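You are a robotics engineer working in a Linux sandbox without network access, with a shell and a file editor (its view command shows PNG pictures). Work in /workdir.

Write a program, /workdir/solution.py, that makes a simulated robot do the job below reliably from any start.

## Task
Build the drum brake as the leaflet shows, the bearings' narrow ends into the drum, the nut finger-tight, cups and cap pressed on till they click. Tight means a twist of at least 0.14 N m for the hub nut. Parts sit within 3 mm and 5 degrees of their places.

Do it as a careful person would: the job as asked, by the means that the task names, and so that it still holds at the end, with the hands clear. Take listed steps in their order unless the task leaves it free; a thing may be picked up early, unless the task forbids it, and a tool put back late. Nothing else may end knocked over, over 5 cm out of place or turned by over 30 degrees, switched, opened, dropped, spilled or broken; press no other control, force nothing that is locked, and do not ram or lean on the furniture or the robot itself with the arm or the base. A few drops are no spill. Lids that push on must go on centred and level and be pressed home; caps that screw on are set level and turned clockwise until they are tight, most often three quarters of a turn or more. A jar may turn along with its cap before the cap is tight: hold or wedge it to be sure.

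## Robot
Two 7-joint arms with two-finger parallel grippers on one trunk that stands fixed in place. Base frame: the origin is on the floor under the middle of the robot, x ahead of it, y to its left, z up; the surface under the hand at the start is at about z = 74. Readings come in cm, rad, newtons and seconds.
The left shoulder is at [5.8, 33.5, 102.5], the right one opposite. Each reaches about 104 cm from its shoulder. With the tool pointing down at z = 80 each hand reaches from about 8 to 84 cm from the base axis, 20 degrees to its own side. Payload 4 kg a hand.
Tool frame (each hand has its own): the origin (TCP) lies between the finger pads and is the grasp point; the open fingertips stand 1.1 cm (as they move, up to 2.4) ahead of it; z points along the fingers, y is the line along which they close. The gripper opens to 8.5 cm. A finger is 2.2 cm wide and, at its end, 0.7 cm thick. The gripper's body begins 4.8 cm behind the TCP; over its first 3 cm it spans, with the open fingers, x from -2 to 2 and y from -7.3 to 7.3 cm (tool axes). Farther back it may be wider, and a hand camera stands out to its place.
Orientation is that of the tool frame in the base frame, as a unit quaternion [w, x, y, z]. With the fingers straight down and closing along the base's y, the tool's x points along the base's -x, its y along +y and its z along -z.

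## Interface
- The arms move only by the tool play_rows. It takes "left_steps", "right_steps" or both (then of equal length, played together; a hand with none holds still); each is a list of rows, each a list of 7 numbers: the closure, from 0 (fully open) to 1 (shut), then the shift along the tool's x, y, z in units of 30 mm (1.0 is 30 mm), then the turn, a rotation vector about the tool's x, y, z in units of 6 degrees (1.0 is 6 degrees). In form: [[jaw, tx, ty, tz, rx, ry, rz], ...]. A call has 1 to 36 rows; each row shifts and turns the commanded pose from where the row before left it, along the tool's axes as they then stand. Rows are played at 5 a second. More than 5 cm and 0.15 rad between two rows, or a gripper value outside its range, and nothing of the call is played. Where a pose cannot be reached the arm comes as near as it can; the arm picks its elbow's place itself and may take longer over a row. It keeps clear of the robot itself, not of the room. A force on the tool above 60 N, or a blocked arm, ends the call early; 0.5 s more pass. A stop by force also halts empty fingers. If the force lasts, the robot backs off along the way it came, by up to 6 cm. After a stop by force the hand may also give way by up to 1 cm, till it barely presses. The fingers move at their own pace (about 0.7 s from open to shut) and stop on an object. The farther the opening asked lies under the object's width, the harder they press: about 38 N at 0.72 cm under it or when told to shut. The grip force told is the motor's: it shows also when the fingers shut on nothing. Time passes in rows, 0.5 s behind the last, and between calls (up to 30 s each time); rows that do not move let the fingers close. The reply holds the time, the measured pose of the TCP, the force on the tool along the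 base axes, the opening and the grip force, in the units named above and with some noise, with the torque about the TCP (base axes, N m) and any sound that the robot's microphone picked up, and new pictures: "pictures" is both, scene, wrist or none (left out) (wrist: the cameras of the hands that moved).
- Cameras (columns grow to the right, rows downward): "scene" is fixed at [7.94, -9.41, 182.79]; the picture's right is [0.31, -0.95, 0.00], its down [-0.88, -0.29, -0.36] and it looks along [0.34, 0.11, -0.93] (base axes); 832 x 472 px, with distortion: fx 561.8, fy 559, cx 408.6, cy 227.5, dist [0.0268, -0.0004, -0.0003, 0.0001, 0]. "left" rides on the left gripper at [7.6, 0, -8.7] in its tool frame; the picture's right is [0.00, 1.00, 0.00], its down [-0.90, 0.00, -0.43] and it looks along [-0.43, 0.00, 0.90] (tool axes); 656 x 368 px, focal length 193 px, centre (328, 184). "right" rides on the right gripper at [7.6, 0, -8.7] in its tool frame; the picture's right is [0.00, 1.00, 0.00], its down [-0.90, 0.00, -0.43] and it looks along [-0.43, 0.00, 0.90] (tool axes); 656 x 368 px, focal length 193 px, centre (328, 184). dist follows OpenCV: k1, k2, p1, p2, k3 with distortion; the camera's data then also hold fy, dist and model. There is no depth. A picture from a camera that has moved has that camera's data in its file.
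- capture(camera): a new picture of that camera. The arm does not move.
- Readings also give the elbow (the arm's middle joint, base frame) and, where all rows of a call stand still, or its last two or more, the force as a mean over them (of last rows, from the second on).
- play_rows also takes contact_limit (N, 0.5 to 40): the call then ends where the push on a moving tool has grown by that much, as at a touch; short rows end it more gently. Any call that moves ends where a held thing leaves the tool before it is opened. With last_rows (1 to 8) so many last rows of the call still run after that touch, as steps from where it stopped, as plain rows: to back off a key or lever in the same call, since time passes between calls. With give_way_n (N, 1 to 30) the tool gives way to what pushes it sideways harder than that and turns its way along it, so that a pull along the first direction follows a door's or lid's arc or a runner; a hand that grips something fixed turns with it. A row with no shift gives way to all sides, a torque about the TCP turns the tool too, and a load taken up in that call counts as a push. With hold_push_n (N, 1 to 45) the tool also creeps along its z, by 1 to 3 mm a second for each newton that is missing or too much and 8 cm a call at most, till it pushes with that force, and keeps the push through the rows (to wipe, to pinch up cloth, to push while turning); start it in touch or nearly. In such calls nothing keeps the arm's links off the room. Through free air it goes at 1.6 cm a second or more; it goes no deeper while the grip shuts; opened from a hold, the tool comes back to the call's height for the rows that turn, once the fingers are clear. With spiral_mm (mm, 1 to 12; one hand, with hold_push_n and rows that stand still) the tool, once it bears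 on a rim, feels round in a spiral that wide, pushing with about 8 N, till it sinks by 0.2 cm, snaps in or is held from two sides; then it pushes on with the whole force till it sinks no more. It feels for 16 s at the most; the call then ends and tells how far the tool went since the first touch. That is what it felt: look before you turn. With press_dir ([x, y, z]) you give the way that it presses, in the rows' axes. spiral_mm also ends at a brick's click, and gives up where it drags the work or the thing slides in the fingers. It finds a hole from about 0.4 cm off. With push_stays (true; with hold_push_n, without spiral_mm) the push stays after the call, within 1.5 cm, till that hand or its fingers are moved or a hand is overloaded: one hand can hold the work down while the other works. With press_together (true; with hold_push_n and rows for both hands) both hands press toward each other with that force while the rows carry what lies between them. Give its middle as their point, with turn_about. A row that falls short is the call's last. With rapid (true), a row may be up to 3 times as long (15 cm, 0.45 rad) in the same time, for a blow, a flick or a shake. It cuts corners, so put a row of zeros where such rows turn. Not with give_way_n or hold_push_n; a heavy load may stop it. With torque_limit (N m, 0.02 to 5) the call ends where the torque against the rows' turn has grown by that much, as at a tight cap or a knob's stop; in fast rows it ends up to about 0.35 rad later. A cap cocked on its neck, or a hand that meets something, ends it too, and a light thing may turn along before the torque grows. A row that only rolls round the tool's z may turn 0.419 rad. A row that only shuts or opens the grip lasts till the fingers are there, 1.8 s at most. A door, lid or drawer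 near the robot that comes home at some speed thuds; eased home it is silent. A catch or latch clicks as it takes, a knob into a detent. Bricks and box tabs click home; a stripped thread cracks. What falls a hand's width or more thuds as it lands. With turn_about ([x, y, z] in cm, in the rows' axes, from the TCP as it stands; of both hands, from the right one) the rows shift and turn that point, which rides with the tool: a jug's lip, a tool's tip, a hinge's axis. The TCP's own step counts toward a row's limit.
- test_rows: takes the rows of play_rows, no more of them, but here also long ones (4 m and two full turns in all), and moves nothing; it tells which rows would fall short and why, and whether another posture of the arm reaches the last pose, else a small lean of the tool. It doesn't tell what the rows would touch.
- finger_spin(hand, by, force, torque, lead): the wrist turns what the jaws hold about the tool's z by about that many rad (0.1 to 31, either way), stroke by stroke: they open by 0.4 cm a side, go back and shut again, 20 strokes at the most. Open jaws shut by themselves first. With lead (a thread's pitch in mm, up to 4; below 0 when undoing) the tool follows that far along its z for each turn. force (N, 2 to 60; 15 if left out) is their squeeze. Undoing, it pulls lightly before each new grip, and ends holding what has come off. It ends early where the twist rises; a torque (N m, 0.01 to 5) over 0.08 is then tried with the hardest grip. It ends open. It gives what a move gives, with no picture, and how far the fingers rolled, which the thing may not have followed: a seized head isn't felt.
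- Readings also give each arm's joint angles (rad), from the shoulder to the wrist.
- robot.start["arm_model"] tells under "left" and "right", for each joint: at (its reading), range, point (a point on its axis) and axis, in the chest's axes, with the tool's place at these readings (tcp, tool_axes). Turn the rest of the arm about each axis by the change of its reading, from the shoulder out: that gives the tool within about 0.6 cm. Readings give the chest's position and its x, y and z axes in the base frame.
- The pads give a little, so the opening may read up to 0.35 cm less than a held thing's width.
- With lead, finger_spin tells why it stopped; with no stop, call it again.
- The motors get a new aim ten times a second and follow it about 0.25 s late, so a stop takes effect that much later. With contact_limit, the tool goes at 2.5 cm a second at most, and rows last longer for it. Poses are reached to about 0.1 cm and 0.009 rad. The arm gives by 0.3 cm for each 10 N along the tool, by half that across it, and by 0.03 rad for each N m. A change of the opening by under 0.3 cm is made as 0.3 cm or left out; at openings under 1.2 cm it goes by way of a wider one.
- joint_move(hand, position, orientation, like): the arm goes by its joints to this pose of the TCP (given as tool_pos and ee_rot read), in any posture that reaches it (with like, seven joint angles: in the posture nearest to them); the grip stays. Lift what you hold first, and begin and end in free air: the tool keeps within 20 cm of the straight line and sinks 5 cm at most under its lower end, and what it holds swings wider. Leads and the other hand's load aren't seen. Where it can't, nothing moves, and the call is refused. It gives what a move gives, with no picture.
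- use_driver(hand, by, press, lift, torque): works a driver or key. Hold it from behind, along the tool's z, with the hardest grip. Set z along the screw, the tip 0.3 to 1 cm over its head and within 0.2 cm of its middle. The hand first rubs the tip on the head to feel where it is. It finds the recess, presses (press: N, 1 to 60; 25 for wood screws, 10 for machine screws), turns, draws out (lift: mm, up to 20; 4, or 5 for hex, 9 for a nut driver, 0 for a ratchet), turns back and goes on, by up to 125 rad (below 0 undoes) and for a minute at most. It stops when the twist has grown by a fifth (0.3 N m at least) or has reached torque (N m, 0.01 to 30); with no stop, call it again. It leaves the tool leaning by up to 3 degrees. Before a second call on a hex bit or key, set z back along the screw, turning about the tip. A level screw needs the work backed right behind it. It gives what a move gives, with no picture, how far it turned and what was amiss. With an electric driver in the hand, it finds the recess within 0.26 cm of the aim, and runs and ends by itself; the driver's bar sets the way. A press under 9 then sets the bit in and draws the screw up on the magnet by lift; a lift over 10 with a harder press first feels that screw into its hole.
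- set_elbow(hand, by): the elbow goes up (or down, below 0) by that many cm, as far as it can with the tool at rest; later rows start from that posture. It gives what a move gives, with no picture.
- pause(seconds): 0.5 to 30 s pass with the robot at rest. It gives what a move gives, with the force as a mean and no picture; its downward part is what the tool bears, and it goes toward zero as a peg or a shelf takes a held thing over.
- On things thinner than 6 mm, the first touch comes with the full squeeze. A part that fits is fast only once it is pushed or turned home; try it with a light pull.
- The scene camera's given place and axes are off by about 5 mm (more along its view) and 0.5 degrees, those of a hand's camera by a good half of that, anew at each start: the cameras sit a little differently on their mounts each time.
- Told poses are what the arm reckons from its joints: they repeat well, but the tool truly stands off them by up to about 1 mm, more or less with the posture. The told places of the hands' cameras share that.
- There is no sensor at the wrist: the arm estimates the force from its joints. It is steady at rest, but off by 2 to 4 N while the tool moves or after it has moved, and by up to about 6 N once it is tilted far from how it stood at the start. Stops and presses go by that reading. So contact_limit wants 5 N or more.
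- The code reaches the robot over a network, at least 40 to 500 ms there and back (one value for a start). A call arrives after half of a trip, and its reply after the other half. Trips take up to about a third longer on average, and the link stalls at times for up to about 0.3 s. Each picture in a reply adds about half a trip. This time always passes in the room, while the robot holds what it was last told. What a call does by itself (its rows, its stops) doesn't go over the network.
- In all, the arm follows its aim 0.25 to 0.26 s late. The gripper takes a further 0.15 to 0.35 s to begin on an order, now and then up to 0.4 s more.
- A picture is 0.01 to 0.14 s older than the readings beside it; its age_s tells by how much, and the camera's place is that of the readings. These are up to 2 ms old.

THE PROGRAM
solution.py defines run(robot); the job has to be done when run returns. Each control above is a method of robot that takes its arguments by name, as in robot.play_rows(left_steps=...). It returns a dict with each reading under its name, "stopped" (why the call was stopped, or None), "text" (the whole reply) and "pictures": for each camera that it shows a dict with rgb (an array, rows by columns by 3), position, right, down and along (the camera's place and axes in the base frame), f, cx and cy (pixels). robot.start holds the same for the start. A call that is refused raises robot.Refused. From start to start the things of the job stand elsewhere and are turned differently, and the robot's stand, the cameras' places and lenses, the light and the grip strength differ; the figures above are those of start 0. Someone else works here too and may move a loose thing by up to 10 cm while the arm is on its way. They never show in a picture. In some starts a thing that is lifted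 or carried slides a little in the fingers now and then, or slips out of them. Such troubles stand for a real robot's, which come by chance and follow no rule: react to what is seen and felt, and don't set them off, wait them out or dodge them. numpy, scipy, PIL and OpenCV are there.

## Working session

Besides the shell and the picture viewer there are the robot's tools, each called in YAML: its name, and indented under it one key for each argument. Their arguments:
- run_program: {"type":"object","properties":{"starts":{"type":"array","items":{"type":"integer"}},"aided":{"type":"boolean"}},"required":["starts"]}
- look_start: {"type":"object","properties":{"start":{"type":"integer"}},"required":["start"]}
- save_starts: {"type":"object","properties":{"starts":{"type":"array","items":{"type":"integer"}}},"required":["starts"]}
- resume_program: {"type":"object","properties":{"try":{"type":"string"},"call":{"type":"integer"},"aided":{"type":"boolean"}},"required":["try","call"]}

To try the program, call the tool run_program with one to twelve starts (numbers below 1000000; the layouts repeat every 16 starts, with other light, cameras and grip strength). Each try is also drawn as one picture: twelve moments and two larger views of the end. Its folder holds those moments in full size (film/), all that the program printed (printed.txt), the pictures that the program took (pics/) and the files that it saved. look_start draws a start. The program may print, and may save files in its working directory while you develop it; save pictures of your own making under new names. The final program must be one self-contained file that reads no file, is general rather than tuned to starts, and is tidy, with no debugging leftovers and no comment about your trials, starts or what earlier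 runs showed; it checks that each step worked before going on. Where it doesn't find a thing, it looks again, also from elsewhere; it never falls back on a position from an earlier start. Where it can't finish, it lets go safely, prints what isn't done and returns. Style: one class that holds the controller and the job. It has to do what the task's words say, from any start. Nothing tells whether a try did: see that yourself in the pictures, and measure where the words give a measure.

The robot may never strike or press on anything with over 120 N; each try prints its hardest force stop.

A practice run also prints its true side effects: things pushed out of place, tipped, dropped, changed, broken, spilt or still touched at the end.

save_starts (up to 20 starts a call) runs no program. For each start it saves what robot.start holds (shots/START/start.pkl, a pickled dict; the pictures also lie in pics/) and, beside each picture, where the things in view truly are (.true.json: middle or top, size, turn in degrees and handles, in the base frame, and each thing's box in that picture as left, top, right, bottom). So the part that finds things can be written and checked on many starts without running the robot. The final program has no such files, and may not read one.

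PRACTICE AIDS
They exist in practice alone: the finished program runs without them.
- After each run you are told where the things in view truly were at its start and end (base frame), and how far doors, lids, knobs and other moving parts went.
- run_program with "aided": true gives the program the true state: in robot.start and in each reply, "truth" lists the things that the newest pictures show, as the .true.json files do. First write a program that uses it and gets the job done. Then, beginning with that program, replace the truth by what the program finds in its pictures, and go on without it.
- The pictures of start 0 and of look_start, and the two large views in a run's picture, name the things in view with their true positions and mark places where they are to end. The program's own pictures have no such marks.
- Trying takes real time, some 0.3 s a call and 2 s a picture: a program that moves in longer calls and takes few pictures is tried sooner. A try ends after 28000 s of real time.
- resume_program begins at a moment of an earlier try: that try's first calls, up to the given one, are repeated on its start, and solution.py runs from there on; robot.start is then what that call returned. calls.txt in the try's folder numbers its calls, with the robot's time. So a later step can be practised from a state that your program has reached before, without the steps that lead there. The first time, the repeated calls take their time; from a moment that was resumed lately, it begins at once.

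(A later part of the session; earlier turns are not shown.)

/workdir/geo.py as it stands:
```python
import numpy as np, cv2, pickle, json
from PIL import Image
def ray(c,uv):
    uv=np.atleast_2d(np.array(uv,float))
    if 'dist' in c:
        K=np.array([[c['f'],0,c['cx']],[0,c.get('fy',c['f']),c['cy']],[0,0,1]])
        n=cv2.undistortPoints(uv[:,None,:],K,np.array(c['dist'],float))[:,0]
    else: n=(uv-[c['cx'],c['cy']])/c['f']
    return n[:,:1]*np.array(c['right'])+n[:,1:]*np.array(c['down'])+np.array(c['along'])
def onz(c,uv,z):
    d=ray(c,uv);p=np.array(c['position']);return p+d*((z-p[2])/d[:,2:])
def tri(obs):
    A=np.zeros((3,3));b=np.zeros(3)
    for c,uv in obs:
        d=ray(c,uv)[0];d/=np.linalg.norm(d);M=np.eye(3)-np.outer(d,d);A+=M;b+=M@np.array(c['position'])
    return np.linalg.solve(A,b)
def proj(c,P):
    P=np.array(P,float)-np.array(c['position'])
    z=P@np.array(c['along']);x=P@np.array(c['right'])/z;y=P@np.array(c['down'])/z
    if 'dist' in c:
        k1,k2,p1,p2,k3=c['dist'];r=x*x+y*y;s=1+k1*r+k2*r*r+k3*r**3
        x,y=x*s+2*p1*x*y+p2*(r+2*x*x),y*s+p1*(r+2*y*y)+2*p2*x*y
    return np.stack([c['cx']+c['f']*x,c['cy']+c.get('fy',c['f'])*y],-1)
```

View /workdir/v/a.png

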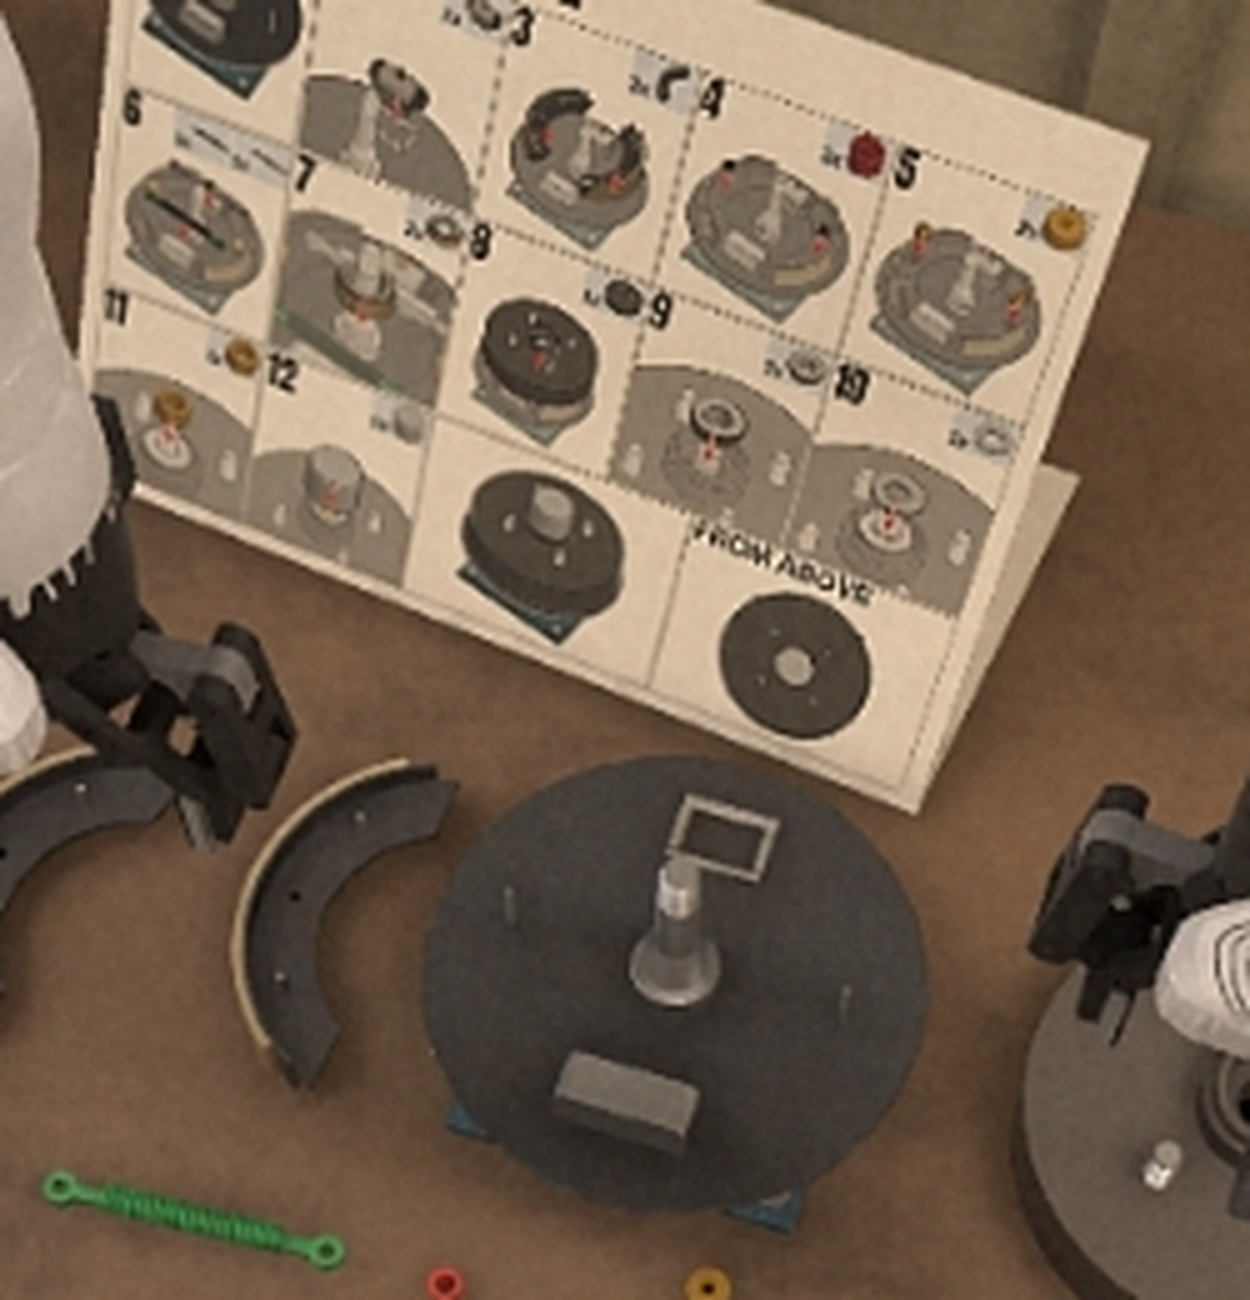

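```bash
cd /workdir; python3 -c "
from geo import *
np.set_printoptions(precision=2,suppress=True)
p=pickle.load(open('shots/0/start.pkl','rb'))['pictures']
a=np.array([67.24,-4,74]);e=np.array([5.74,43.44,0]);e/=np.linalg.norm(e)
d=ray(p['scene'],(519.6,28.4))[0];o=p['scene']['position']
print(o+d*((a-o)@e)/(d@e))
for ang in (45,50,55,60,65,70):
  n=np.array([e[1],-e[0],0]);u=n*np.cos(np.radians(ang))+np.array([0,0,1])*np.sin(np.radians(ang))
  print(ang,proj(p['scene'],a+u*31),proj(p['scene'],a+u*29))
"
cat > xlib.py <<'E'
import numpy as np, pickle, time, os
from scipy.spatial.transform import Rotation as Rot
np.set_printoptions(precision=3,suppress=True,linewidth=160)
DOWN=np.diag([-1.,1,-1])
CAM=np.array([7.6,0,-8.7]); CAM_ALONG=np.array([-0.4275,0,0.904])
def Rz(a): return Rot.from_euler('z',a,degrees=True).as_matrix()
def Ry(a): return Rot.from_euler('y',a,degrees=True).as_matrix()
def Rx(a): return Rot.from_euler('x',a,degrees=True).as_matrix()
def ori(yaw=0,pitch=0,roll=0): return Rz(yaw)@Ry(-pitch)@Rx(roll)@DOWN   # pitch>0: fingers point forward
class X:
    def __init__(s,robot):
        s.r=robot; s.last=robot.start; s.jaw={h:max(0,1-s.last[h+'_finger_gap']/8.5) for h in('left','right')}; s.n=0; s.shots=[]
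    def pose(s,h):
        q=s.last[h+'_ee_rot']; return np.array(s.last[h+'_tool_pos'],float),Rot.from_quat([*q[1:],q[0]]).as_matrix()
    def upd(s,r):
        s.last={**s.last,**r}; return r
    def rows(s,h,p,R,step=4.5,ang=0.14,p0=None,R0=None):
        if p0 is None: p0,R0=s.pose(h)
        rv=Rot.from_matrix(R0.T@R).as_rotvec(); d=np.array(p)-p0
        n=int(max(1,np.ceil(np.linalg.norm(d)/step),np.ceil(np.linalg.norm(rv)/ang)))
        out=[]
        for i in range(n):
            Ri=R0@Rot.from_rotvec(rv*i/n).as_matrix()
            out.append([float(s.jaw[h]),*map(float,Ri.T@d/n/3),*map(float,np.degrees(rv/n)/6)])
        return out
    def play(s,h,rows,**k):
        while len(rows)>36:
            s.upd(s.r.play_rows(**{h+'_steps':rows[:36]})); rows=rows[36:]
        r=s.upd(s.r.play_rows(**{h+'_steps':rows},**k))
        if r['stopped']: print('STOP',r['stopped'])
        return r
    def move(s,h,p,R=None,still=0,step=4.5,**k):
        if R is None: R=s.pose(h)[1]
        r=s.play(h,s.rows(h,p,R,step)+[[float(s.jaw[h]),0,0,0,0,0,0]]*still,**k)
        p1,R1=s.pose(h)
        print('move',h,np.array(p),'err',p1-p,np.degrees(Rot.from_matrix(R1@R.T).as_rotvec()),'F',r[h+'_wrist_force'],'gap',r[h+'_finger_gap'],'t',r['time_s'])
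        return r
    def cam_to(s,h,target,dist,R):
        return s.move(h,np.array(target)-R@(CAM+CAM_ALONG*dist),R,still=1)
    def snap(s,h,name):
        r=s.r.capture(camera=h); c=r['pictures'][h]
        d={'name':name,'cam':c,'hand':h,'truth':r.get('truth'),'state':{k:v for k,v in s.last.items() if k not in('pictures','truth','arm_model')}}
        s.shots.append(d); pickle.dump(d,open(f'snap_{name}.pkl','wb')); return r
E
cat > ex1.py <<'E'
def run(robot):
    x=X(robot); print(os.getcwd(), robot.start.get('truth'))
    a=np.array([67.24,-4,74]);e=np.array([5.74,43.44,0]);e/=np.linalg.norm(e)
    n=np.array([e[1],-e[0],0]);ang=np.radians(55);u=n*np.cos(ang)+np.array([0,0,1])*np.sin(ang)
    x.move('right',[35,-35,110],ori())
    R=ori(-7.5,25)
    for j,v in enumerate((22,14,7)):
        for i,w in enumerate((38,30,22,14,6)[::(1 if j%2==0 else -1)]):
            if j==2 and w<20: continue
            r=x.cam_to('left',a+e*w+u*(v-2),15.5,R)
            q=x.snap('left',f'leaf_{j}_{w}')
    print(r['text']); print(r.keys()); print(q['text']); print(q.keys())
    x.move('left',[45,30,105],ori())
    for yaw in (0,-45,-90,45,90):
        x.cam_to('left',[53,31.3,75],17,ori(yaw)); x.snap('left',f'shoe_{yaw}')
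    x.move('left',[40,30,95],ori())
    for nm,p in (('strut',[32,27.8,74.5]),('ret',[39.4,19,74.5]),('hd',[37,7.4,74.5])):
        for yaw in (0,-60):
            x.cam_to('left',p,15,ori(yaw)); x.snap('left',f'{nm}_{yaw}')
    x.move('left',[36,10,100],ori())
    x.move('left',[35,40,110],ori())
    for yaw in (0,45,90,-45,-90):
        x.move('right',[54,2.7,91],ori(yaw),still=1); x.snap('right',f'plate_{yaw}')
    for yaw in (0,60):
        x.move('right',[55.9,-21.2,91],ori(yaw),still=1)
        x.move('right',[55.9,-21.2,85],ori(yaw),still=1); x.snap('right',f'drum_{yaw}')
    x.move('right',[39,-21.2,87],ori(),still=1)
    for nm,p in (('cyl',[39.5,-9.4,80.5]),('lb',[33.4,-22,78]),('sb',[40.6,-24.5,78.5]),('nut',[34.8,-32,78]),('wash',[41.4,-38,78]),('cap',[52.3,-41.2,81])):
        for yaw in (0,30):
            x.move('right',np.array(p)+[0,0,3],ori(yaw))
            x.move('right',p,ori(yaw),still=1); x.snap('right',f'{nm}_{yaw}')
        x.move('right',np.array(p)+[0,0,5],ori(yaw))
E
cat xlib.py ex1.py > solution.py
```

```text
[83.9  -6.2  98.05]
45 [527.48  16.82] [523.34  27.23]
50 [525.5   17.51] [521.43  28.08]
55 [522.95  19.51] [518.99  30.14]
60 [519.8   22.88] [516.01  33.45]
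65 [516.07  27.68] [512.5   38.06]
70 [511.77  33.93] [508.48  43.98]
```

run_program:
  starts: [0]
  aided: true

```text
start 0: the program ran to its end; ended at 127 s after 112 calls; force stops 0; side effects: none; picture: runs/002_start0/film.png
truly, at the start (base frame, cm): wheel cylinder middle [39.5, -9.4, 75.8], turned -76.0 degrees; lined shoe middle [54.0, 18.6, 75.5], turned 86.0 degrees; hold-down spring middle [39.8, 8.1, 74.5], turned -81.0 degrees; lined shoe middle [51.7, 31.3, 75.5], turned 73.0 degrees; hold-down spring middle [34.3, 6.8, 74.5], turned -65.0 degrees; adjuster strut middle [32.0, 27.8, 74.8], turned -109.0 degrees; return spring middle [39.4, 19.0, 74.6], turned -86.0 degrees; large bearing middle [33.4, -22.0, 74.7], turned -86.0 degrees; hub drum middle [55.9, -21.2, 77.3], turned -87.0 degrees; small bearing middle [40.6, -24.5, 74.6], turned -88.0 degrees; thrust washer middle [41.4, -38.0, 75.3], turned -117.0 degrees; spring cup middle [43.0, -2.0, 74.4], turned -60.0 degrees; spring cup middle [39.9, -15.6, 74.4], turned -88.0 degrees; hub nut middle [34.8, -32.0, 74.6], turned -75.0 degrees; grease cap middle [52.3, -41.2, 75.9], turned -101.0 degrees; washer rest middle [41.4, -38.0, 74.6], turned -117.0 degrees
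truly, at the end (base frame, cm): wheel cylinder middle [39.5, -9.4, 75.8], turned -76.0 degrees; lined shoe middle [54.0, 18.6, 75.5], turned 86.0 degrees; hold-down spring middle [39.8, 8.1, 74.5], turned -81.0 degrees; lined shoe middle [51.7, 31.3, 75.5], turned 73.0 degrees; hold-down spring middle [34.3, 6.8, 74.5], turned -65.0 degrees; adjuster strut middle [32.0, 27.8, 74.8], turned -109.0 degrees; return spring middle [39.4, 19.0, 74.6], turned -86.0 degrees; large bearing middle [33.4, -22.0, 74.7], turned -86.0 degrees; hub drum middle [55.9, -21.2, 77.3], turned -87.0 degrees; small bearing middle [40.6, -24.5, 74.6], turned -88.0 degrees; thrust washer middle [41.4, -38.0, 75.3], turned -117.0 degrees; spring cup middle [43.0, -2.0, 74.4], turned -60.0 degrees; spring cup middle [39.9, -15.6, 74.4], turned -88.0 degrees; hub nut middle [34.8, -32.0, 74.6], turned -75.0 degrees; grease cap middle [52.3, -41.2, 75.9], turned -101.0 degrees; washer rest middle [41.4, -38.0, 74.6], turned -117.0 degrees
2
move right [ 33.4 -22.   78. ] err [-0.01 -0.05 -0.02] [0.111 0.03  0.018] F [0.2, -0.1, 0.0] gap 8.51 t 100.2
move right [ 33.4 -22.   83. ] err [0.02 0.06 0.04] [ 0.03  -0.111  0.018] F [-0.1, -0.7, 0.7] gap 8.51 t 101.4
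move right [ 40.6 -24.5  81.5] err [-0.02 -0.09 -0.06] [ 0.115  0.115 -0.344] F [-0.6, -1.0, 0.9] gap 8.51 t 103.1
move right [ 40.6 -24.5  78.5] err [-0.03  0.04  0.04] [0.    0.    0.229] F [1.1, 0.2, -0.6] gap 8.51 t 104.1
move right [ 40.6 -24.5  81.5] err [ 0.01 -0.04  0.03] [-0.081 -0.14   0.018] F [-1.1, 0.6, -0.4] gap 8.51 t 105.6
move right [ 40.6 -24.5  78.5] err [ 0.01  0.02 -0.02] [-0.17   0.192 -0.093] F [0.0, -1.3, 1.2] gap 8.51 t 106.7
move right [ 40.6 -24.5  83.5] err [-0.02  0.04 -0.01] [-0.221 -0.059 -0.093] F [0.8, -0.4, 0.1] gap 8.51 t 108.0
move right [ 34.8 -32.   81. ] err [-0.02 -0.07 -0.01] [ 0.573 -0.344 -0.229] F [0.4, -1.2, 0.4] gap 8.51 t 109.4
move right [ 34.8 -32.   78. ] err [0.02 0.07 0.01] [-0.344  0.344  0.229] F [-0.2, 0.1, 1.0] gap 8.51 t 110.4
move right [ 34.8 -32.   81. ] err [ 0.01 -0.05 -0.01] [ 0.14  -0.081  0.018] F [-0.2, -0.8, -1.1] gap 8.51 t 112.0
move right [ 34.8 -32.   78. ] err [ 0.    0.03 -0.01] [ 0.     0.    -0.093] F [1.1, -0.8, 0.4] gap 8.51 t 113.0
move right [ 34.8 -32.   83. ] err [-0.04 -0.06  0.06] [-0.081 -0.14  -0.093] F [-0.1, -0.7, -0.5] gap 8.51 t 114.1
move right [ 41.4 -38.   81. ] err [ 0.08 -0.03 -0.09] [0.115 0.344 0.229] F [0.6, -0.2, -0.2] gap 8.51 t 115.6
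move right [ 41.4 -38.   78. ] err [-0.01  0.08  0.05] [ 0.115 -0.229  0.229] F [-0.7, 0.0, 0.1] gap 8.51 t 116.6
move right [ 41.4 -38.   81. ] err [-0.01  0.03 -0.03] [-0.111 -0.03  -0.344] F [0.6, -1.4, 0.4] gap 8.51 t 118.2
move right [ 41.4 -38.   78. ] err [ 0.03 -0.03 -0.04] [-0.111 -0.03   0.128] F [0.0, 0.1, -0.6] gap 8.51 t 119.2
move right [ 41.4 -38.   83. ] err [-0.03 -0.03  0.06] [ 0.03  -0.111  0.018] F [1.2, 0.5, -0.2] gap 8.51 t 120.4
move right [ 52.3 -41.2  84. ] err [ 0.04 -0.03 -0.11] [ 0.     0.229 -0.115] F [-0.5, -0.7, 0.8] gap 8.51 t 121.9
move right [ 52.3 -41.2  81. ] err [0.   0.03 0.02] [ 0.     0.115 -0.115] F [0.2, -1.0, 0.6] gap 8.51 t 123.0
move right [ 52.3 -41.2  84. ] err [-0.01 -0.01  0.06] [ 0.059 -0.221  0.49 ] F [-0.2, -1.0, 0.1] gap 8.51 t 124.5
move right [ 52.3 -41.2  81. ] err [-0.06  0.03 -0.05] [ 0.059 -0.221 -0.093] F [0.6, -0.3, 0.1] gap 8.51 t 125.5
move right [ 52.3 -41.2  86. ] err [0.1  0.05 0.01] [-0.17   0.192 -0.093] F [-0.4, 0.4, -0.5] gap 8.51 t 126.9
```

```bash
cd /workdir; ls runs/002_start0 runs/002_start0/pics | tr '\n' ' '; cut -c1-400 runs/002_start0/printed.txt | head -80; head -5 runs/002_start0/calls.txt
```

```text
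runs/002_start0: calls.txt film film.png pics printed.txt snap_cap_0.pkl snap_cap_30.pkl snap_cyl_0.pkl snap_cyl_30.pkl snap_drum_0.pkl snap_drum_60.pkl snap_hd_-60.pkl snap_hd_0.pkl snap_lb_0.pkl snap_lb_30.pkl snap_leaf_0_14.pkl snap_leaf_0_22.pkl snap_leaf_0_30.pkl snap_leaf_0_38.pkl snap_leaf_0_6.pkl snap_leaf_1_14.pkl snap_leaf_1_22.pkl snap_leaf_1_30.pkl snap_leaf_1_38.pkl snap_leaf_1_6.pkl snap_leaf_2_22.pkl snap_leaf_2_30.pkl snap_leaf_2_38.pkl snap_nut_0.pkl snap_nut_30.pkl snap_plate_-45.pkl snap_plate_-90.pkl snap_plate_0.pkl snap_plate_45.pkl snap_plate_90.pkl snap_ret_-60.pkl snap_ret_0.pkl snap_sb_0.pkl snap_sb_30.pkl snap_shoe_-45.pkl snap_shoe_-90.pkl snap_shoe_0.pkl snap_shoe_45.pkl snap_shoe_90.pkl snap_strut_-60.pkl snap_strut_0.pkl snap_wash_0.pkl snap_wash_30.pkl solution.py  runs/002_start0/pics: 000_left.json 000_left.png 000_right.json 000_right.png 000_scene.json 000_scene.png 004_left.json 004_left.png 006_left.json 006_left.png 008_left.json 008_left.png 010_left.json 010_left.png 013_left.json 013_left.png 015_left.json 015_left.png 017_left.json 017_left.png 020_left.json 020_left.png 022_left.json 022_left.png 024_left.json 024_left.png 026_left.json 026_left.png 029_left.json 029_left.png 031_left.json 031_left.png 035_left.json 035_left.png 037_left.json 037_left.png 039_left.json 039_left.png 042_left.json 042_left.png 044_left.json 044_left.png 048_left.json 048_left.png 050_left.json 050_left.png 053_left.json 053_left.png 055_left.json 055_left.png 058_left.json 058_left.png 060_left.json 060_left.png 066_right.json 066_right.png 068_right.json 068_right.png 070_right.json 070_right.png 073_right.json 073_right.png 075_right.json 075_right.png 079_right.json 079_right.png 082_right.json 082_right.png 088_right.json 088_right.png 091_right.json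 091_right.png 096_right.json 096_right.png 099_right.json 099_right.png 104_right.json 104_right.png 107_right.json 107_right.png 112_right.json 112_right.png 115_right.json 115_right.png 120_right.json 120_right.png 123_right.json 123_right.png 128_right.json 128_right.png 131_right.json 131_right.png /workdir/runs/002_start0 [{'name': 'wheel cylinder', 'centre': [39.5, -9.4, 75.8], 'size': [5.3, 2.3, 3.6], 'yaw': -76.0, 'tilt': 0, 'foot_top_z': [74.0, 77.6]}, {'name': 'lined shoe', 'centre': [54.0, 18.6, 75.5], 'size': [6.1, 15.6, 3.0], 'yaw': 86.0, 'tilt': 0, 'foot_top_z': [74.0, 77.0]}, {'name': 'hold-down spring', 'centre': [39.8, 8.1, 74.5], 'size': [1.4, 1.3, 1.1], 'yaw': -81.0, 'tilt': 0
move right [ 35 -35 110] err [-0.03 -0.01 -0.04] [ 0.229 -0.229  0.229] F [0.1, 0.7, 0.7] gap 8.51 t 3.0
move left [82.24  32.348 95.609] err [-0.1    0.032  0.021] [ 0.053  0.101 -0.127] F [-2.0, -2.6, 2.9] gap 8.51 t 5.8
move left [81.192 24.417 95.609] err [ 0.028 -0.017  0.091] [ 0.269 -0.025 -0.076] F [-0.3, -0.5, 1.4] gap 8.56 t 7.2
move left [80.144 16.486 95.609] err [ 0.056 -0.036 -0.009] [ 0.045 -0.011 -0.126] F [0.1, -2.8, 0.8] gap 8.51 t 8.7
move left [79.096  8.554 95.609] err [ 0.094 -0.004 -0.029] [-0.044 -0.229  0.212] F [0.1, -2.1, -0.3] gap 8.51 t 10.1
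move left [78.048  0.623 95.609] err [0.022 0.107 0.111] [-0.22   0.119  0.046] F [1.0, -0.4, -1.1] gap 8.51 t 12.2
move left [73.499  1.224 89.056] err [-0.009 -0.134 -0.036] [-0.307  0.125 -0.09 ] F [-0.1, -0.9, 2.2] gap 8.51 t 14.3
move left [74.547  9.156 89.056] err [-0.017 -0.006  0.044] [-0.036 -0.118  0.211] F [-1.7, -2.0, 0.4] gap 8.51 t 15.9
move left [75.595 17.087 89.056] err [-0.045  0.043 -0.026] [ 0.219 -0.022  0.147] F [-0.3, -1.3, 1.1] gap 8.51 t 17.2
move left [76.643 25.018 89.056] err [ 0.067 -0.028  0.114] [ 0.15  -0.13  -0.099] F [0.1, -1.5, 0.6] gap 8.51 t 18.6
move left [77.691 32.949 89.056] err [-0.021  0.041 -0.036] [-0.204  0.367  0.051] F [0.7, -1.0, 0.9] gap 8.51 t 20.1
move left [73.71  33.475 83.322] err [ 0.01  -0.055 -0.022] [ 0.125 -0.128  0.012] F [0.2, -0.6, 0.6] gap 8.51 t 21.5
move left [72.662 25.544 83.322] err [-0.012  0.026 -0.082] [ 0.132 -0.016  0.011] F [0.3, -0.9, 2.1] gap 8.51 t 23.6
move left [71.614 17.613 83.322] err [-0.014  0.037  0.058] [ 0.013 -0.121 -0.012] F [1.1, -2.4, 1.8] gap 8.51 t 25.0
time_s: 25.0
left_tool_pos: [71.6, 17.65, 83.38]
left_ee_rot: [0.217, 0.064, 0.974, -0.014]
left_wrist_force: [1.1, -2.4, 1.8]
left_moment: [0.13, 0.23, 0.17]
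left_finger_gap: 8.51
left_grip_force: 0.0
left_joint angles: [-0.122, 0.932, -0.703, 1.449, 1.058, 0.679, 2.265]
left_elbow: [39.2, 37.81, 127.9]
right_tool_pos: [34.96, -35.0, 109.99]
right_ee_rot: [0.0, -0.001, 1.0, 0.0]
right_wrist_force: [0.7, -1.8, -0.4]
right_moment: [0.26, 0.2, 0.11]
right_finger_gap: 8.51
right_grip_force: 0.1
right_joint angles: [-1.302, 0.562, -1.937, 1.71, 0.522, 1.642, 2.489]
right_elbow: [10.51, -54.5, 138.41]
left joints allow a turn about the tool's z of: [0.873, -6.283]
chest position: [-0.0, -0.01, 102.49]
chest axes: [[1.0, -0.0001, 0.0], [0.0001, 1.0, 0.0], [0.0, 0.0, 1.0]]
dict_keys(['stopped', 'text', 'time_s', 'left_tool_pos', 'left_ee_rot', 'left_wrist_force', 'left_moment', 'left_finger_gap', 'left_grip_force', 'left_joint angles', 'left_elbow', 'right_tool_pos', 'right_ee_rot', 'right_wrist_force', 'right_moment', 'right_finger_gap', 'right_grip_force', 'right_joint angles', 'right_elbow', "left joints allow a turn about the tool's z of", 'chest position', 'che
taken
dict_keys(['stopped', 'text', 'taken', 'truth', 'pictures'])
move left [ 45  30 105] err [0.   0.19 0.05] [0.    0.229 0.   ] F [0.7, -0.7, -1.2] gap 8.51 t 27.8
move left [53.332 31.3   81.668] err [ 0.158 -0.14  -0.028] [-0.229 -0.115 -0.229] F [0.0, -2.5, 0.8] gap 8.51 t 29.8
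move left [53.235 31.065 81.668] err [-0.095 -0.015 -0.068] [0.    0.    0.227] F [1.0, -0.7, 1.9] gap 8.51 t 31.9
move left [53.    30.968 81.668] err [-0.05   0.102  0.032] [ 0.246  0.246 30.411] F [0.4, -0.9, 0.9] gap 8.51 t 34.2
move left [53.235 31.535 81.668] err [ 0.055 -0.015  0.002] [ 0.194 -0.168  0.178] F [-0.4, -1.5, -0.7] gap 8.51 t 38.0
move left [53.    31.633 81.668] err [-0.02   0.058  0.022] [ 0.162 -0.324 -0.081] F [-0.8, 0.4, 0.2] gap 8.51 t 40.1
move left [40 30 95] err [0.06 0.14 0.07] [-0.229  0.     0.115] F [0.9, -1.4, -2.2] gap 8.51 t 43.3
move left [33.188 27.8   79.36 ] err [-0.108 -0.1    0.04 ] [-0.229  0.115 -0.344] F [2.3, 0.1, 0.9] gap 8.51 t 44.9
move left [32.594 26.772 79.36 ] err [ 0.086 -0.022 -0.07 ] [ 0.099 -0.057 -0.001] F [1.2, -1.4, 0.2] gap 8.51 t 47.5
move left [40.587 19.    79.36 ] err [ 0.032  0.05  -0.01 ] [0.229 0.458 0.115] F [1.1, 0.1, 0.2] gap 8.51 t 50.0
move left [39.994 17.972 79.36 ] err [-0.024 -0.012 -0.03 ] [-0.229 -0.397 -0.001] F [1.2, -1.3, 1.0] gap 8.51 t 52.6
move left [38.188  7.4   79.36 ] err [ 0.002  0.01  -0.02 ] [ 0.344 -0.115  0.115] F [0.8, -0.9, 0.9] gap 8.51 t 55.3
move left [37.594  6.372 79.36 ] err [ 0.026  0.018 -0.01 ] [-0.24   0.271 -0.001] F [1.3, 0.2, -0.5] gap 8.51 t 57.9
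move left [ 36  10 100] err [-0.08  0.13  0.06] [-0.344 -0.344 -0.229] F [0.2, -0.3, -0.9] gap 8.51 t 60.4
move left [ 35  40 110] err [-0.04 -0.23 -0.01] [0.    0.344 0.115] F [0.5, -1.7, 1.5] gap 8.51 t 63.2
move right [54.   2.7 91. ] err [ 0.1  -0.02 -0.1 ] [-0.115  0.115  0.   ] F [-0.3, -1.7, 0.1] gap 8.51 t 66.2
move right [54.   2.7 91. ] err [ 0.   -0.06  0.08] [0.318 0.132 0.178] F [-0.2, -0.6, -0.2] gap 8.51 t 68.4
move right [54.   2.7 91. ] err [-0.03  0.    0.02] [ -0.081  -0.081 -18.965] F [-0.1, 0.0, -0.3] gap 8.51 t 70.7
move right [54.   2.7 91. ] err [ 0.   -0.01  0.03] [ 0.     0.    -0.178] F [1.1, 0.0, 1.4] gap 8.51 t 74.7
move right [54.   2.7 91. ] err [ 0.   -0.02 -0.01] [ 0.  0. -0.] F [1.7, -0.6, 0.5] gap 8.51 t 76.8
move right [ 55.9 -21.2  91. ] err [ 0.02 -0.01 -0.08] [-0.115 -0.229  0.115] F [-0.6, -0.8, 1.4] gap 8.51 t 80.2
move right [ 55.9 -21.2  85. ] err [-0.04  0.    0.04] [ 0.229  0.115 -0.115] F [0.7, -0.8, -0.5] gap 8.51 t 81.4
move right [ 55.9 -21.2  91. ] err [-0.05  0.06  0.08] [0.    0.    0.001] F [0.0, 0.3, -0.2] gap 8.51 t 84.0
move right [ 55.9 -21.2  85. ] err [ 0.01 -0.06 -0.11] [-0.156  0.042 -0.155] F [0.8, -0.4, 1.0] gap 8.51 t 85.2
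move right [ 39.  -21.2  87. ] err [ 0.07 -0.05  0.04] [ 0.229 -0.115  0.   ] F [1.1, -0.8, -0.4] gap 8.51 t 87.8
move right [39.5 -9.4 83.5] err [ 0.   -0.01 -0.07] [-0.229  0.115  0.   ] F [-0.3, -1.6, 0.0] gap 8.51 t 89.7
move right [39.5 -9.4 80.5] err [-0.02  0.05 -0.02] [-0.229  0.115  0.   ] F [1.3, -1.5, 0.6] gap 8.51 t 91.5
move right [39.5 -9.4 83.5] err [ 0.   -0.05  0.1 ] [ 0.561 -0.324  0.128] F [1.1, 0.4, -0.4] gap 8.51 t 93.0
move right [39.5 -9.4 80.5] err [-0.1  -0.02 -0.09] [-0.14   0.081  0.018] F [1.2, 0.3, 1.9] gap 8.51 t 94.0
move right [39.5 -9.4 85.5] err [0.03 0.07 0.09] [-0.14   0.081  0.018] F [2.3, -1.6, 0.5] gap 8.51 t 95.2
move right [ 33.4 -22.   81. ] err [-0.02 -0.05 -0.1 ] [ 0.115 -0.344 -0.344] F [0.1, -0.7, 0.5] gap 8.51 t 96.6
move right [ 33.4 -22.   78. ] err [-0.01  0.03 -0.02] [-0.229  0.344  0.344] F [-0.6, -0.5, 1.2] gap 8.51 t 97.6
move right [ 33.4 -22.   81. ] err [0.04 0.   0.  ] [0.111 0.03  0.128] F [-0.6, -1.0, -0.1] gap 8.51 t 99.2
move right [ 33.4 -22.   78. ] err [-0.01 -0.05 -0.02] [0.111 0.03  0.018] F [0.2, -0.1, 0.0] gap 8.51 t 100.2
move right [ 33.4 -22.   83. ] err [0.02 0.06 0.04] [ 0.03  -0.111  0.018] F [-0.1, -0.7, 0.7] gap 8.51 t 101.4
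move right [ 40.6 -24.5  81.5] err [-0.02 -0.09 -0.06] [ 0.115  0.115 -0.344] F [-0.6, -1.0, 0.9] gap 8.51 t 103.1
move right [ 40.6 -24.5  78.5] err [-0.03  0.04  0.04] [0.    0.    0.229] F [1.1, 0.2, -0.6] gap 8.51 t 104.1
move right [ 40.6 -24.5  81.5] err [ 0.01 -0.04  0.03] [-0.081 -0.14   0.018] F [-1.1, 0.6, -0.4] gap 8.51 t 105.6
move right [ 40.6 -24.5  78.5] err [ 0.01  0.02 -0.02] [-0.17   0.192 -0.093] F [0.0, -1.3, 1.2] gap 8.51 t 106.7
move right [ 40.6 -24.5  83.5] err [-0.02  0.04 -0.01] [-0.221 -0.059 -0.093] F [0.8, -0.4, 0.1] gap 8.51 t 108.0
move right [ 34.8 -32.   81. ] err [-0.02 -0.07 -0.01] [ 0.573 -0.344 -0.229] F [0.4, -1.2, 0.4] gap 8.51 t 109.4
move right [ 34.8 -32.   78. ] err [0.02 0.07 0.01] [-0.344  0.344  0.229] F [-0.2, 0.1, 1.0] gap 8.51 t 110.4
1 3.0 s play_rows
2 5.8 s play_rows
3 5.9 s capture
4 7.2 s play_rows
5 7.3 s capture
```

```bash
cd /workdir; cat >> geo.py <<'E'
np.set_printoptions(precision=3,suppress=True,linewidth=160)
def snap(run,name):
    import glob
    return pickle.load(open(glob.glob(f'runs/{run:03d}_*/snap_{name}.pkl')[0],'rb'))
def grid(ims,n,out='v/a.png',k=1):
    ims=[cv2.resize(np.ascontiguousarray(i),None,fx=k,fy=k,interpolation=cv2.INTER_CUBIC) for i in ims]
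    while len(ims)%n: ims.append(ims[0]*0)
    Image.fromarray(np.vstack([np.hstack(ims[i:i+n]) for i in range(0,len(ims),n)])).save(out)
E
python3 -c "
from geo import *
grid([snap(2,n)['cam']['rgb'][30:250,200:456][::-1,::-1] for n in ['leaf_0_30','leaf_0_22','leaf_0_14','leaf_0_6','leaf_1_38','leaf_1_30']],3,k=2.4)
grid([snap(2,n)['cam']['rgb'][30:250,200:456][::-1,::-1] for n in ['leaf_0_38','leaf_1_22','leaf_1_14','leaf_1_6','leaf_2_38','leaf_2_30']],3,'v/b.png',k=2.4)
"
```

```text
(no output)
```

View /workdir/v/a.png

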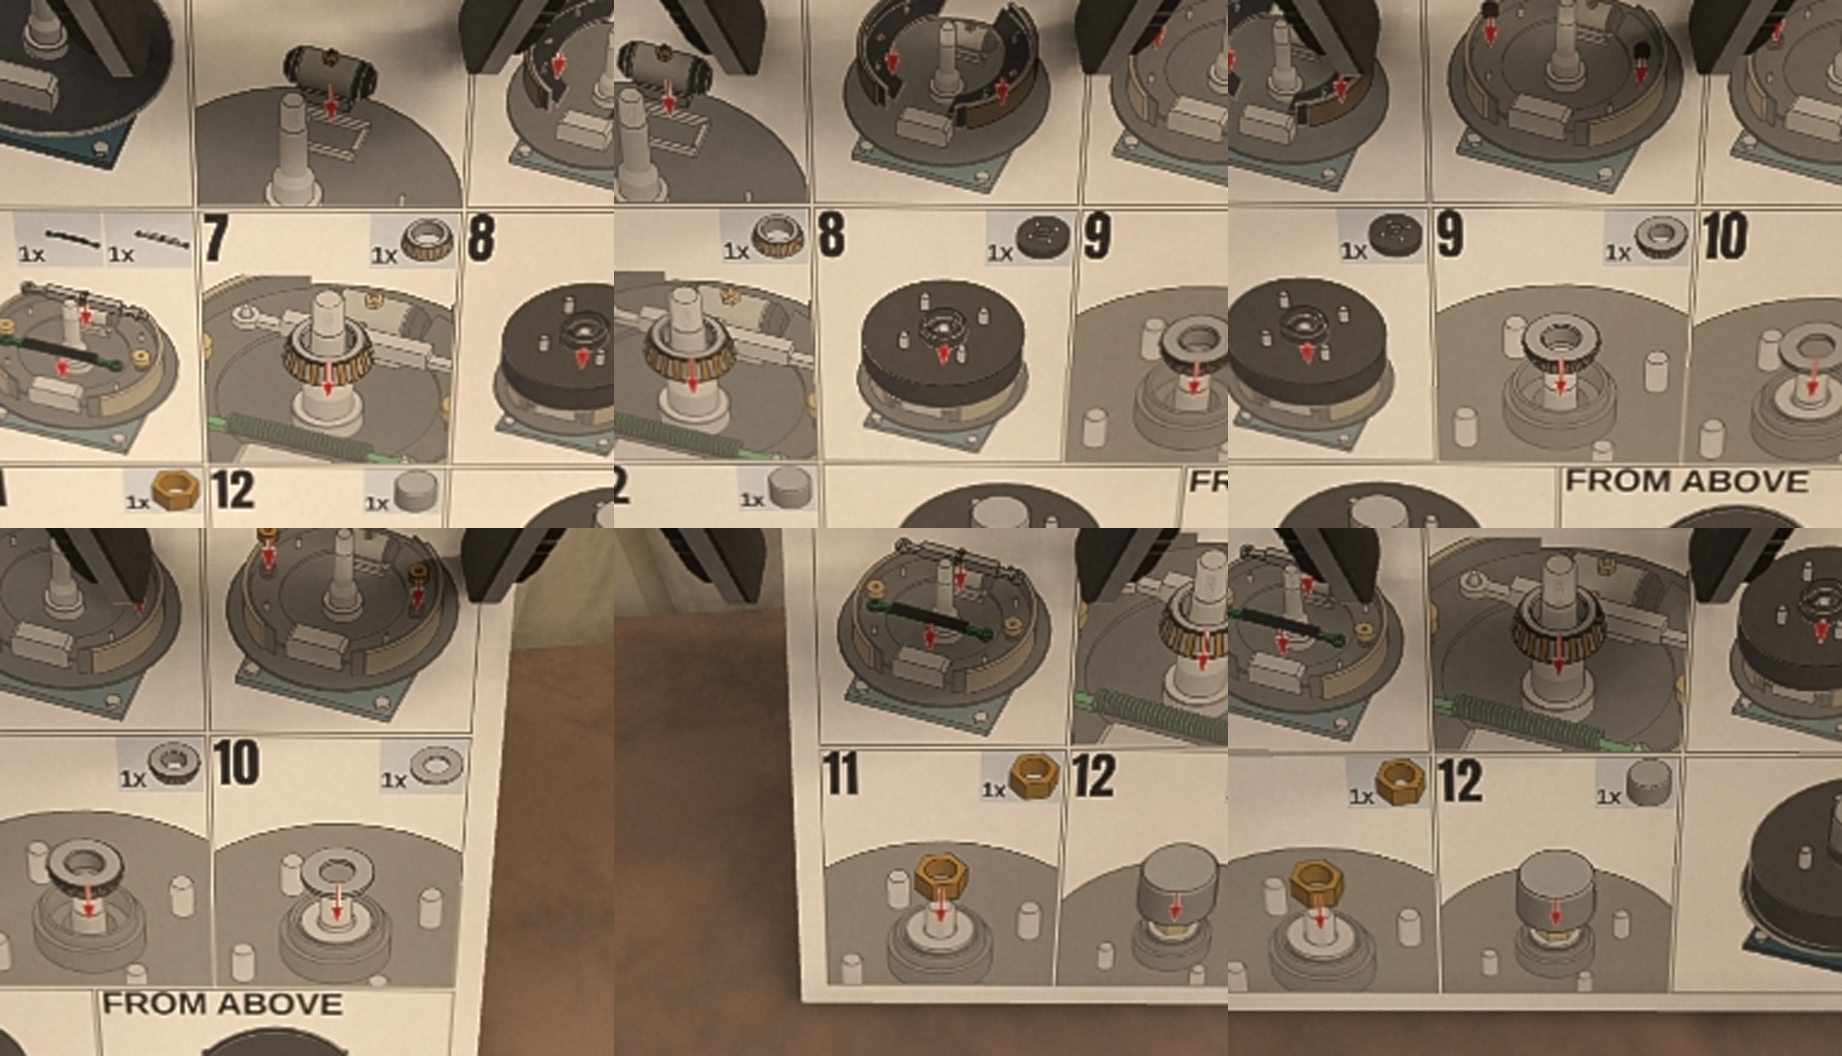

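View /workdir/v/b.png

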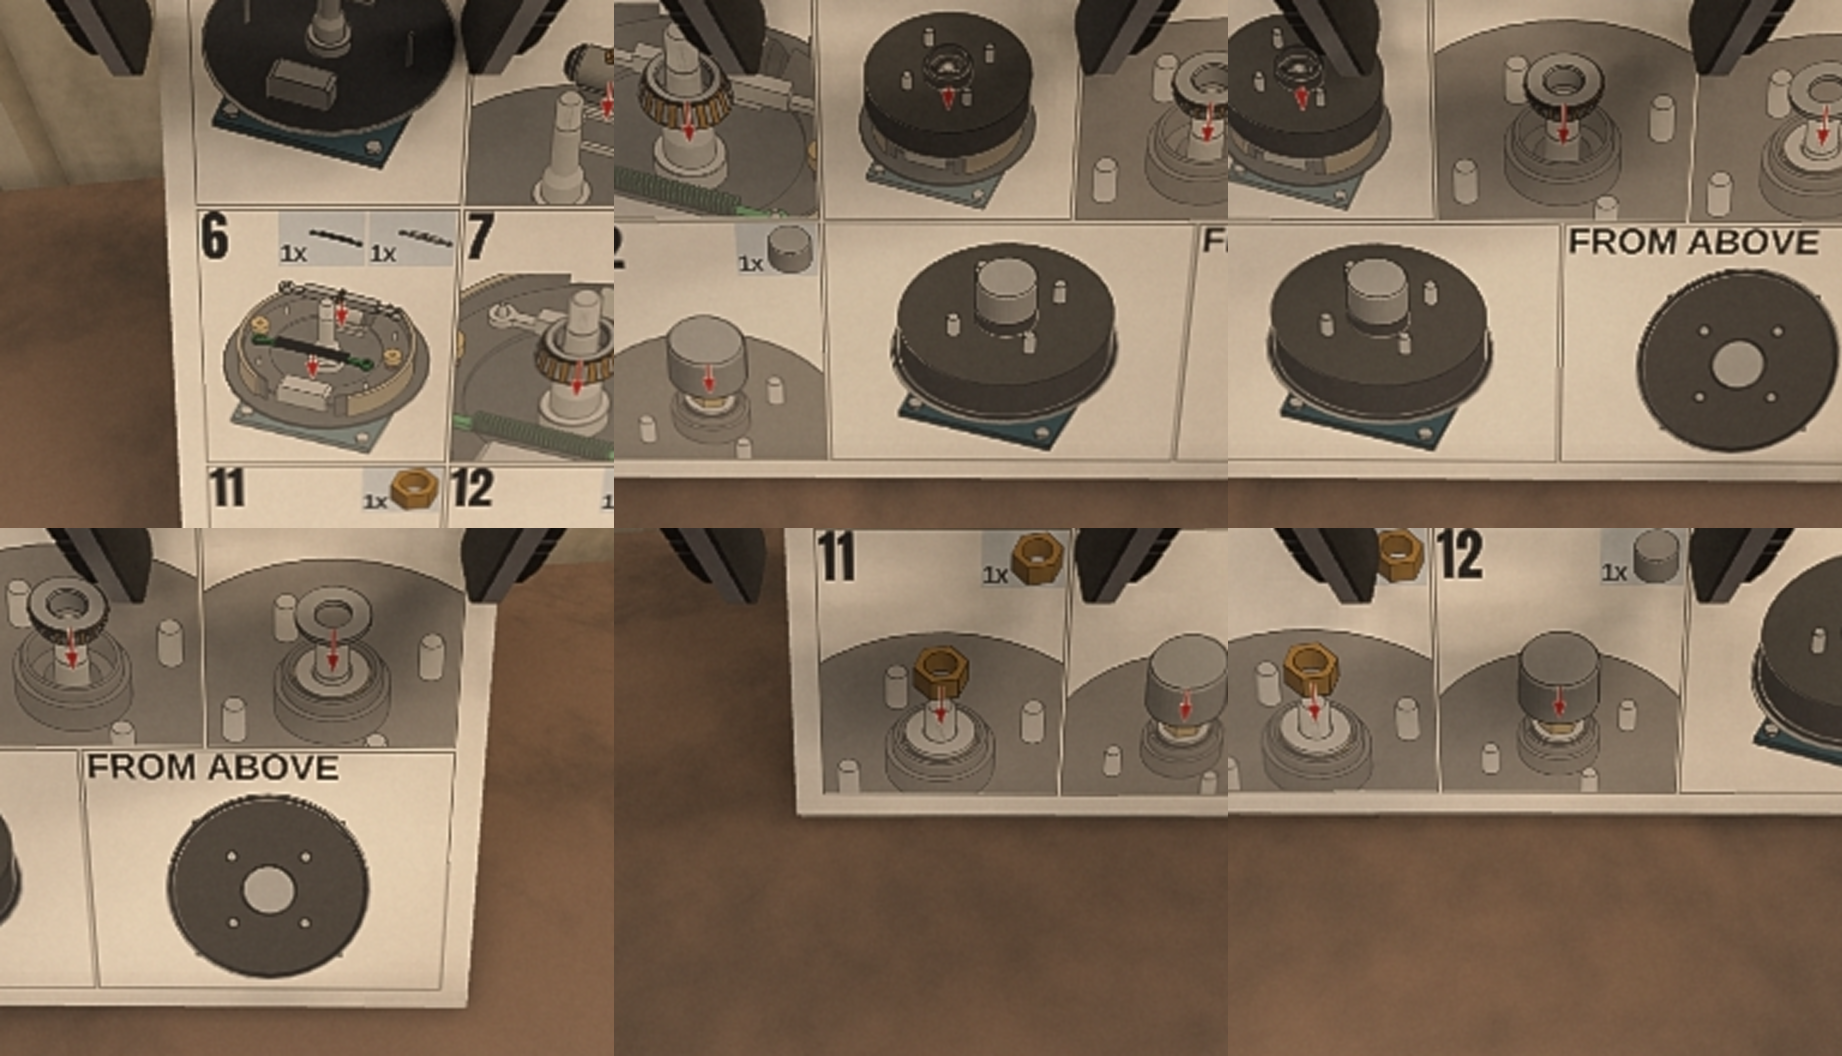

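```bash
cd /workdir; python3 -c "
from geo import *
grid([snap(2,n)['cam']['rgb'][60:310,178:478] for n in ['plate_0','plate_45','plate_-90','shoe_0','shoe_-45','shoe_90']],3,k=2)
grid([snap(2,n)['cam']['rgb'][140:260,258:398] for n in ['cyl_0','cyl_30','lb_0','sb_0','nut_0','wash_0','wash_30','cap_0']],4,'v/b.png',k=3.3)
grid([snap(2,n)['cam']['rgb'][100:280,228:428] for n in ['strut_0','ret_0','hd_0','strut_-60','drum_0','hd_-60']],3,'v/c.png',k=3)
"
```

```text
(no output)
```

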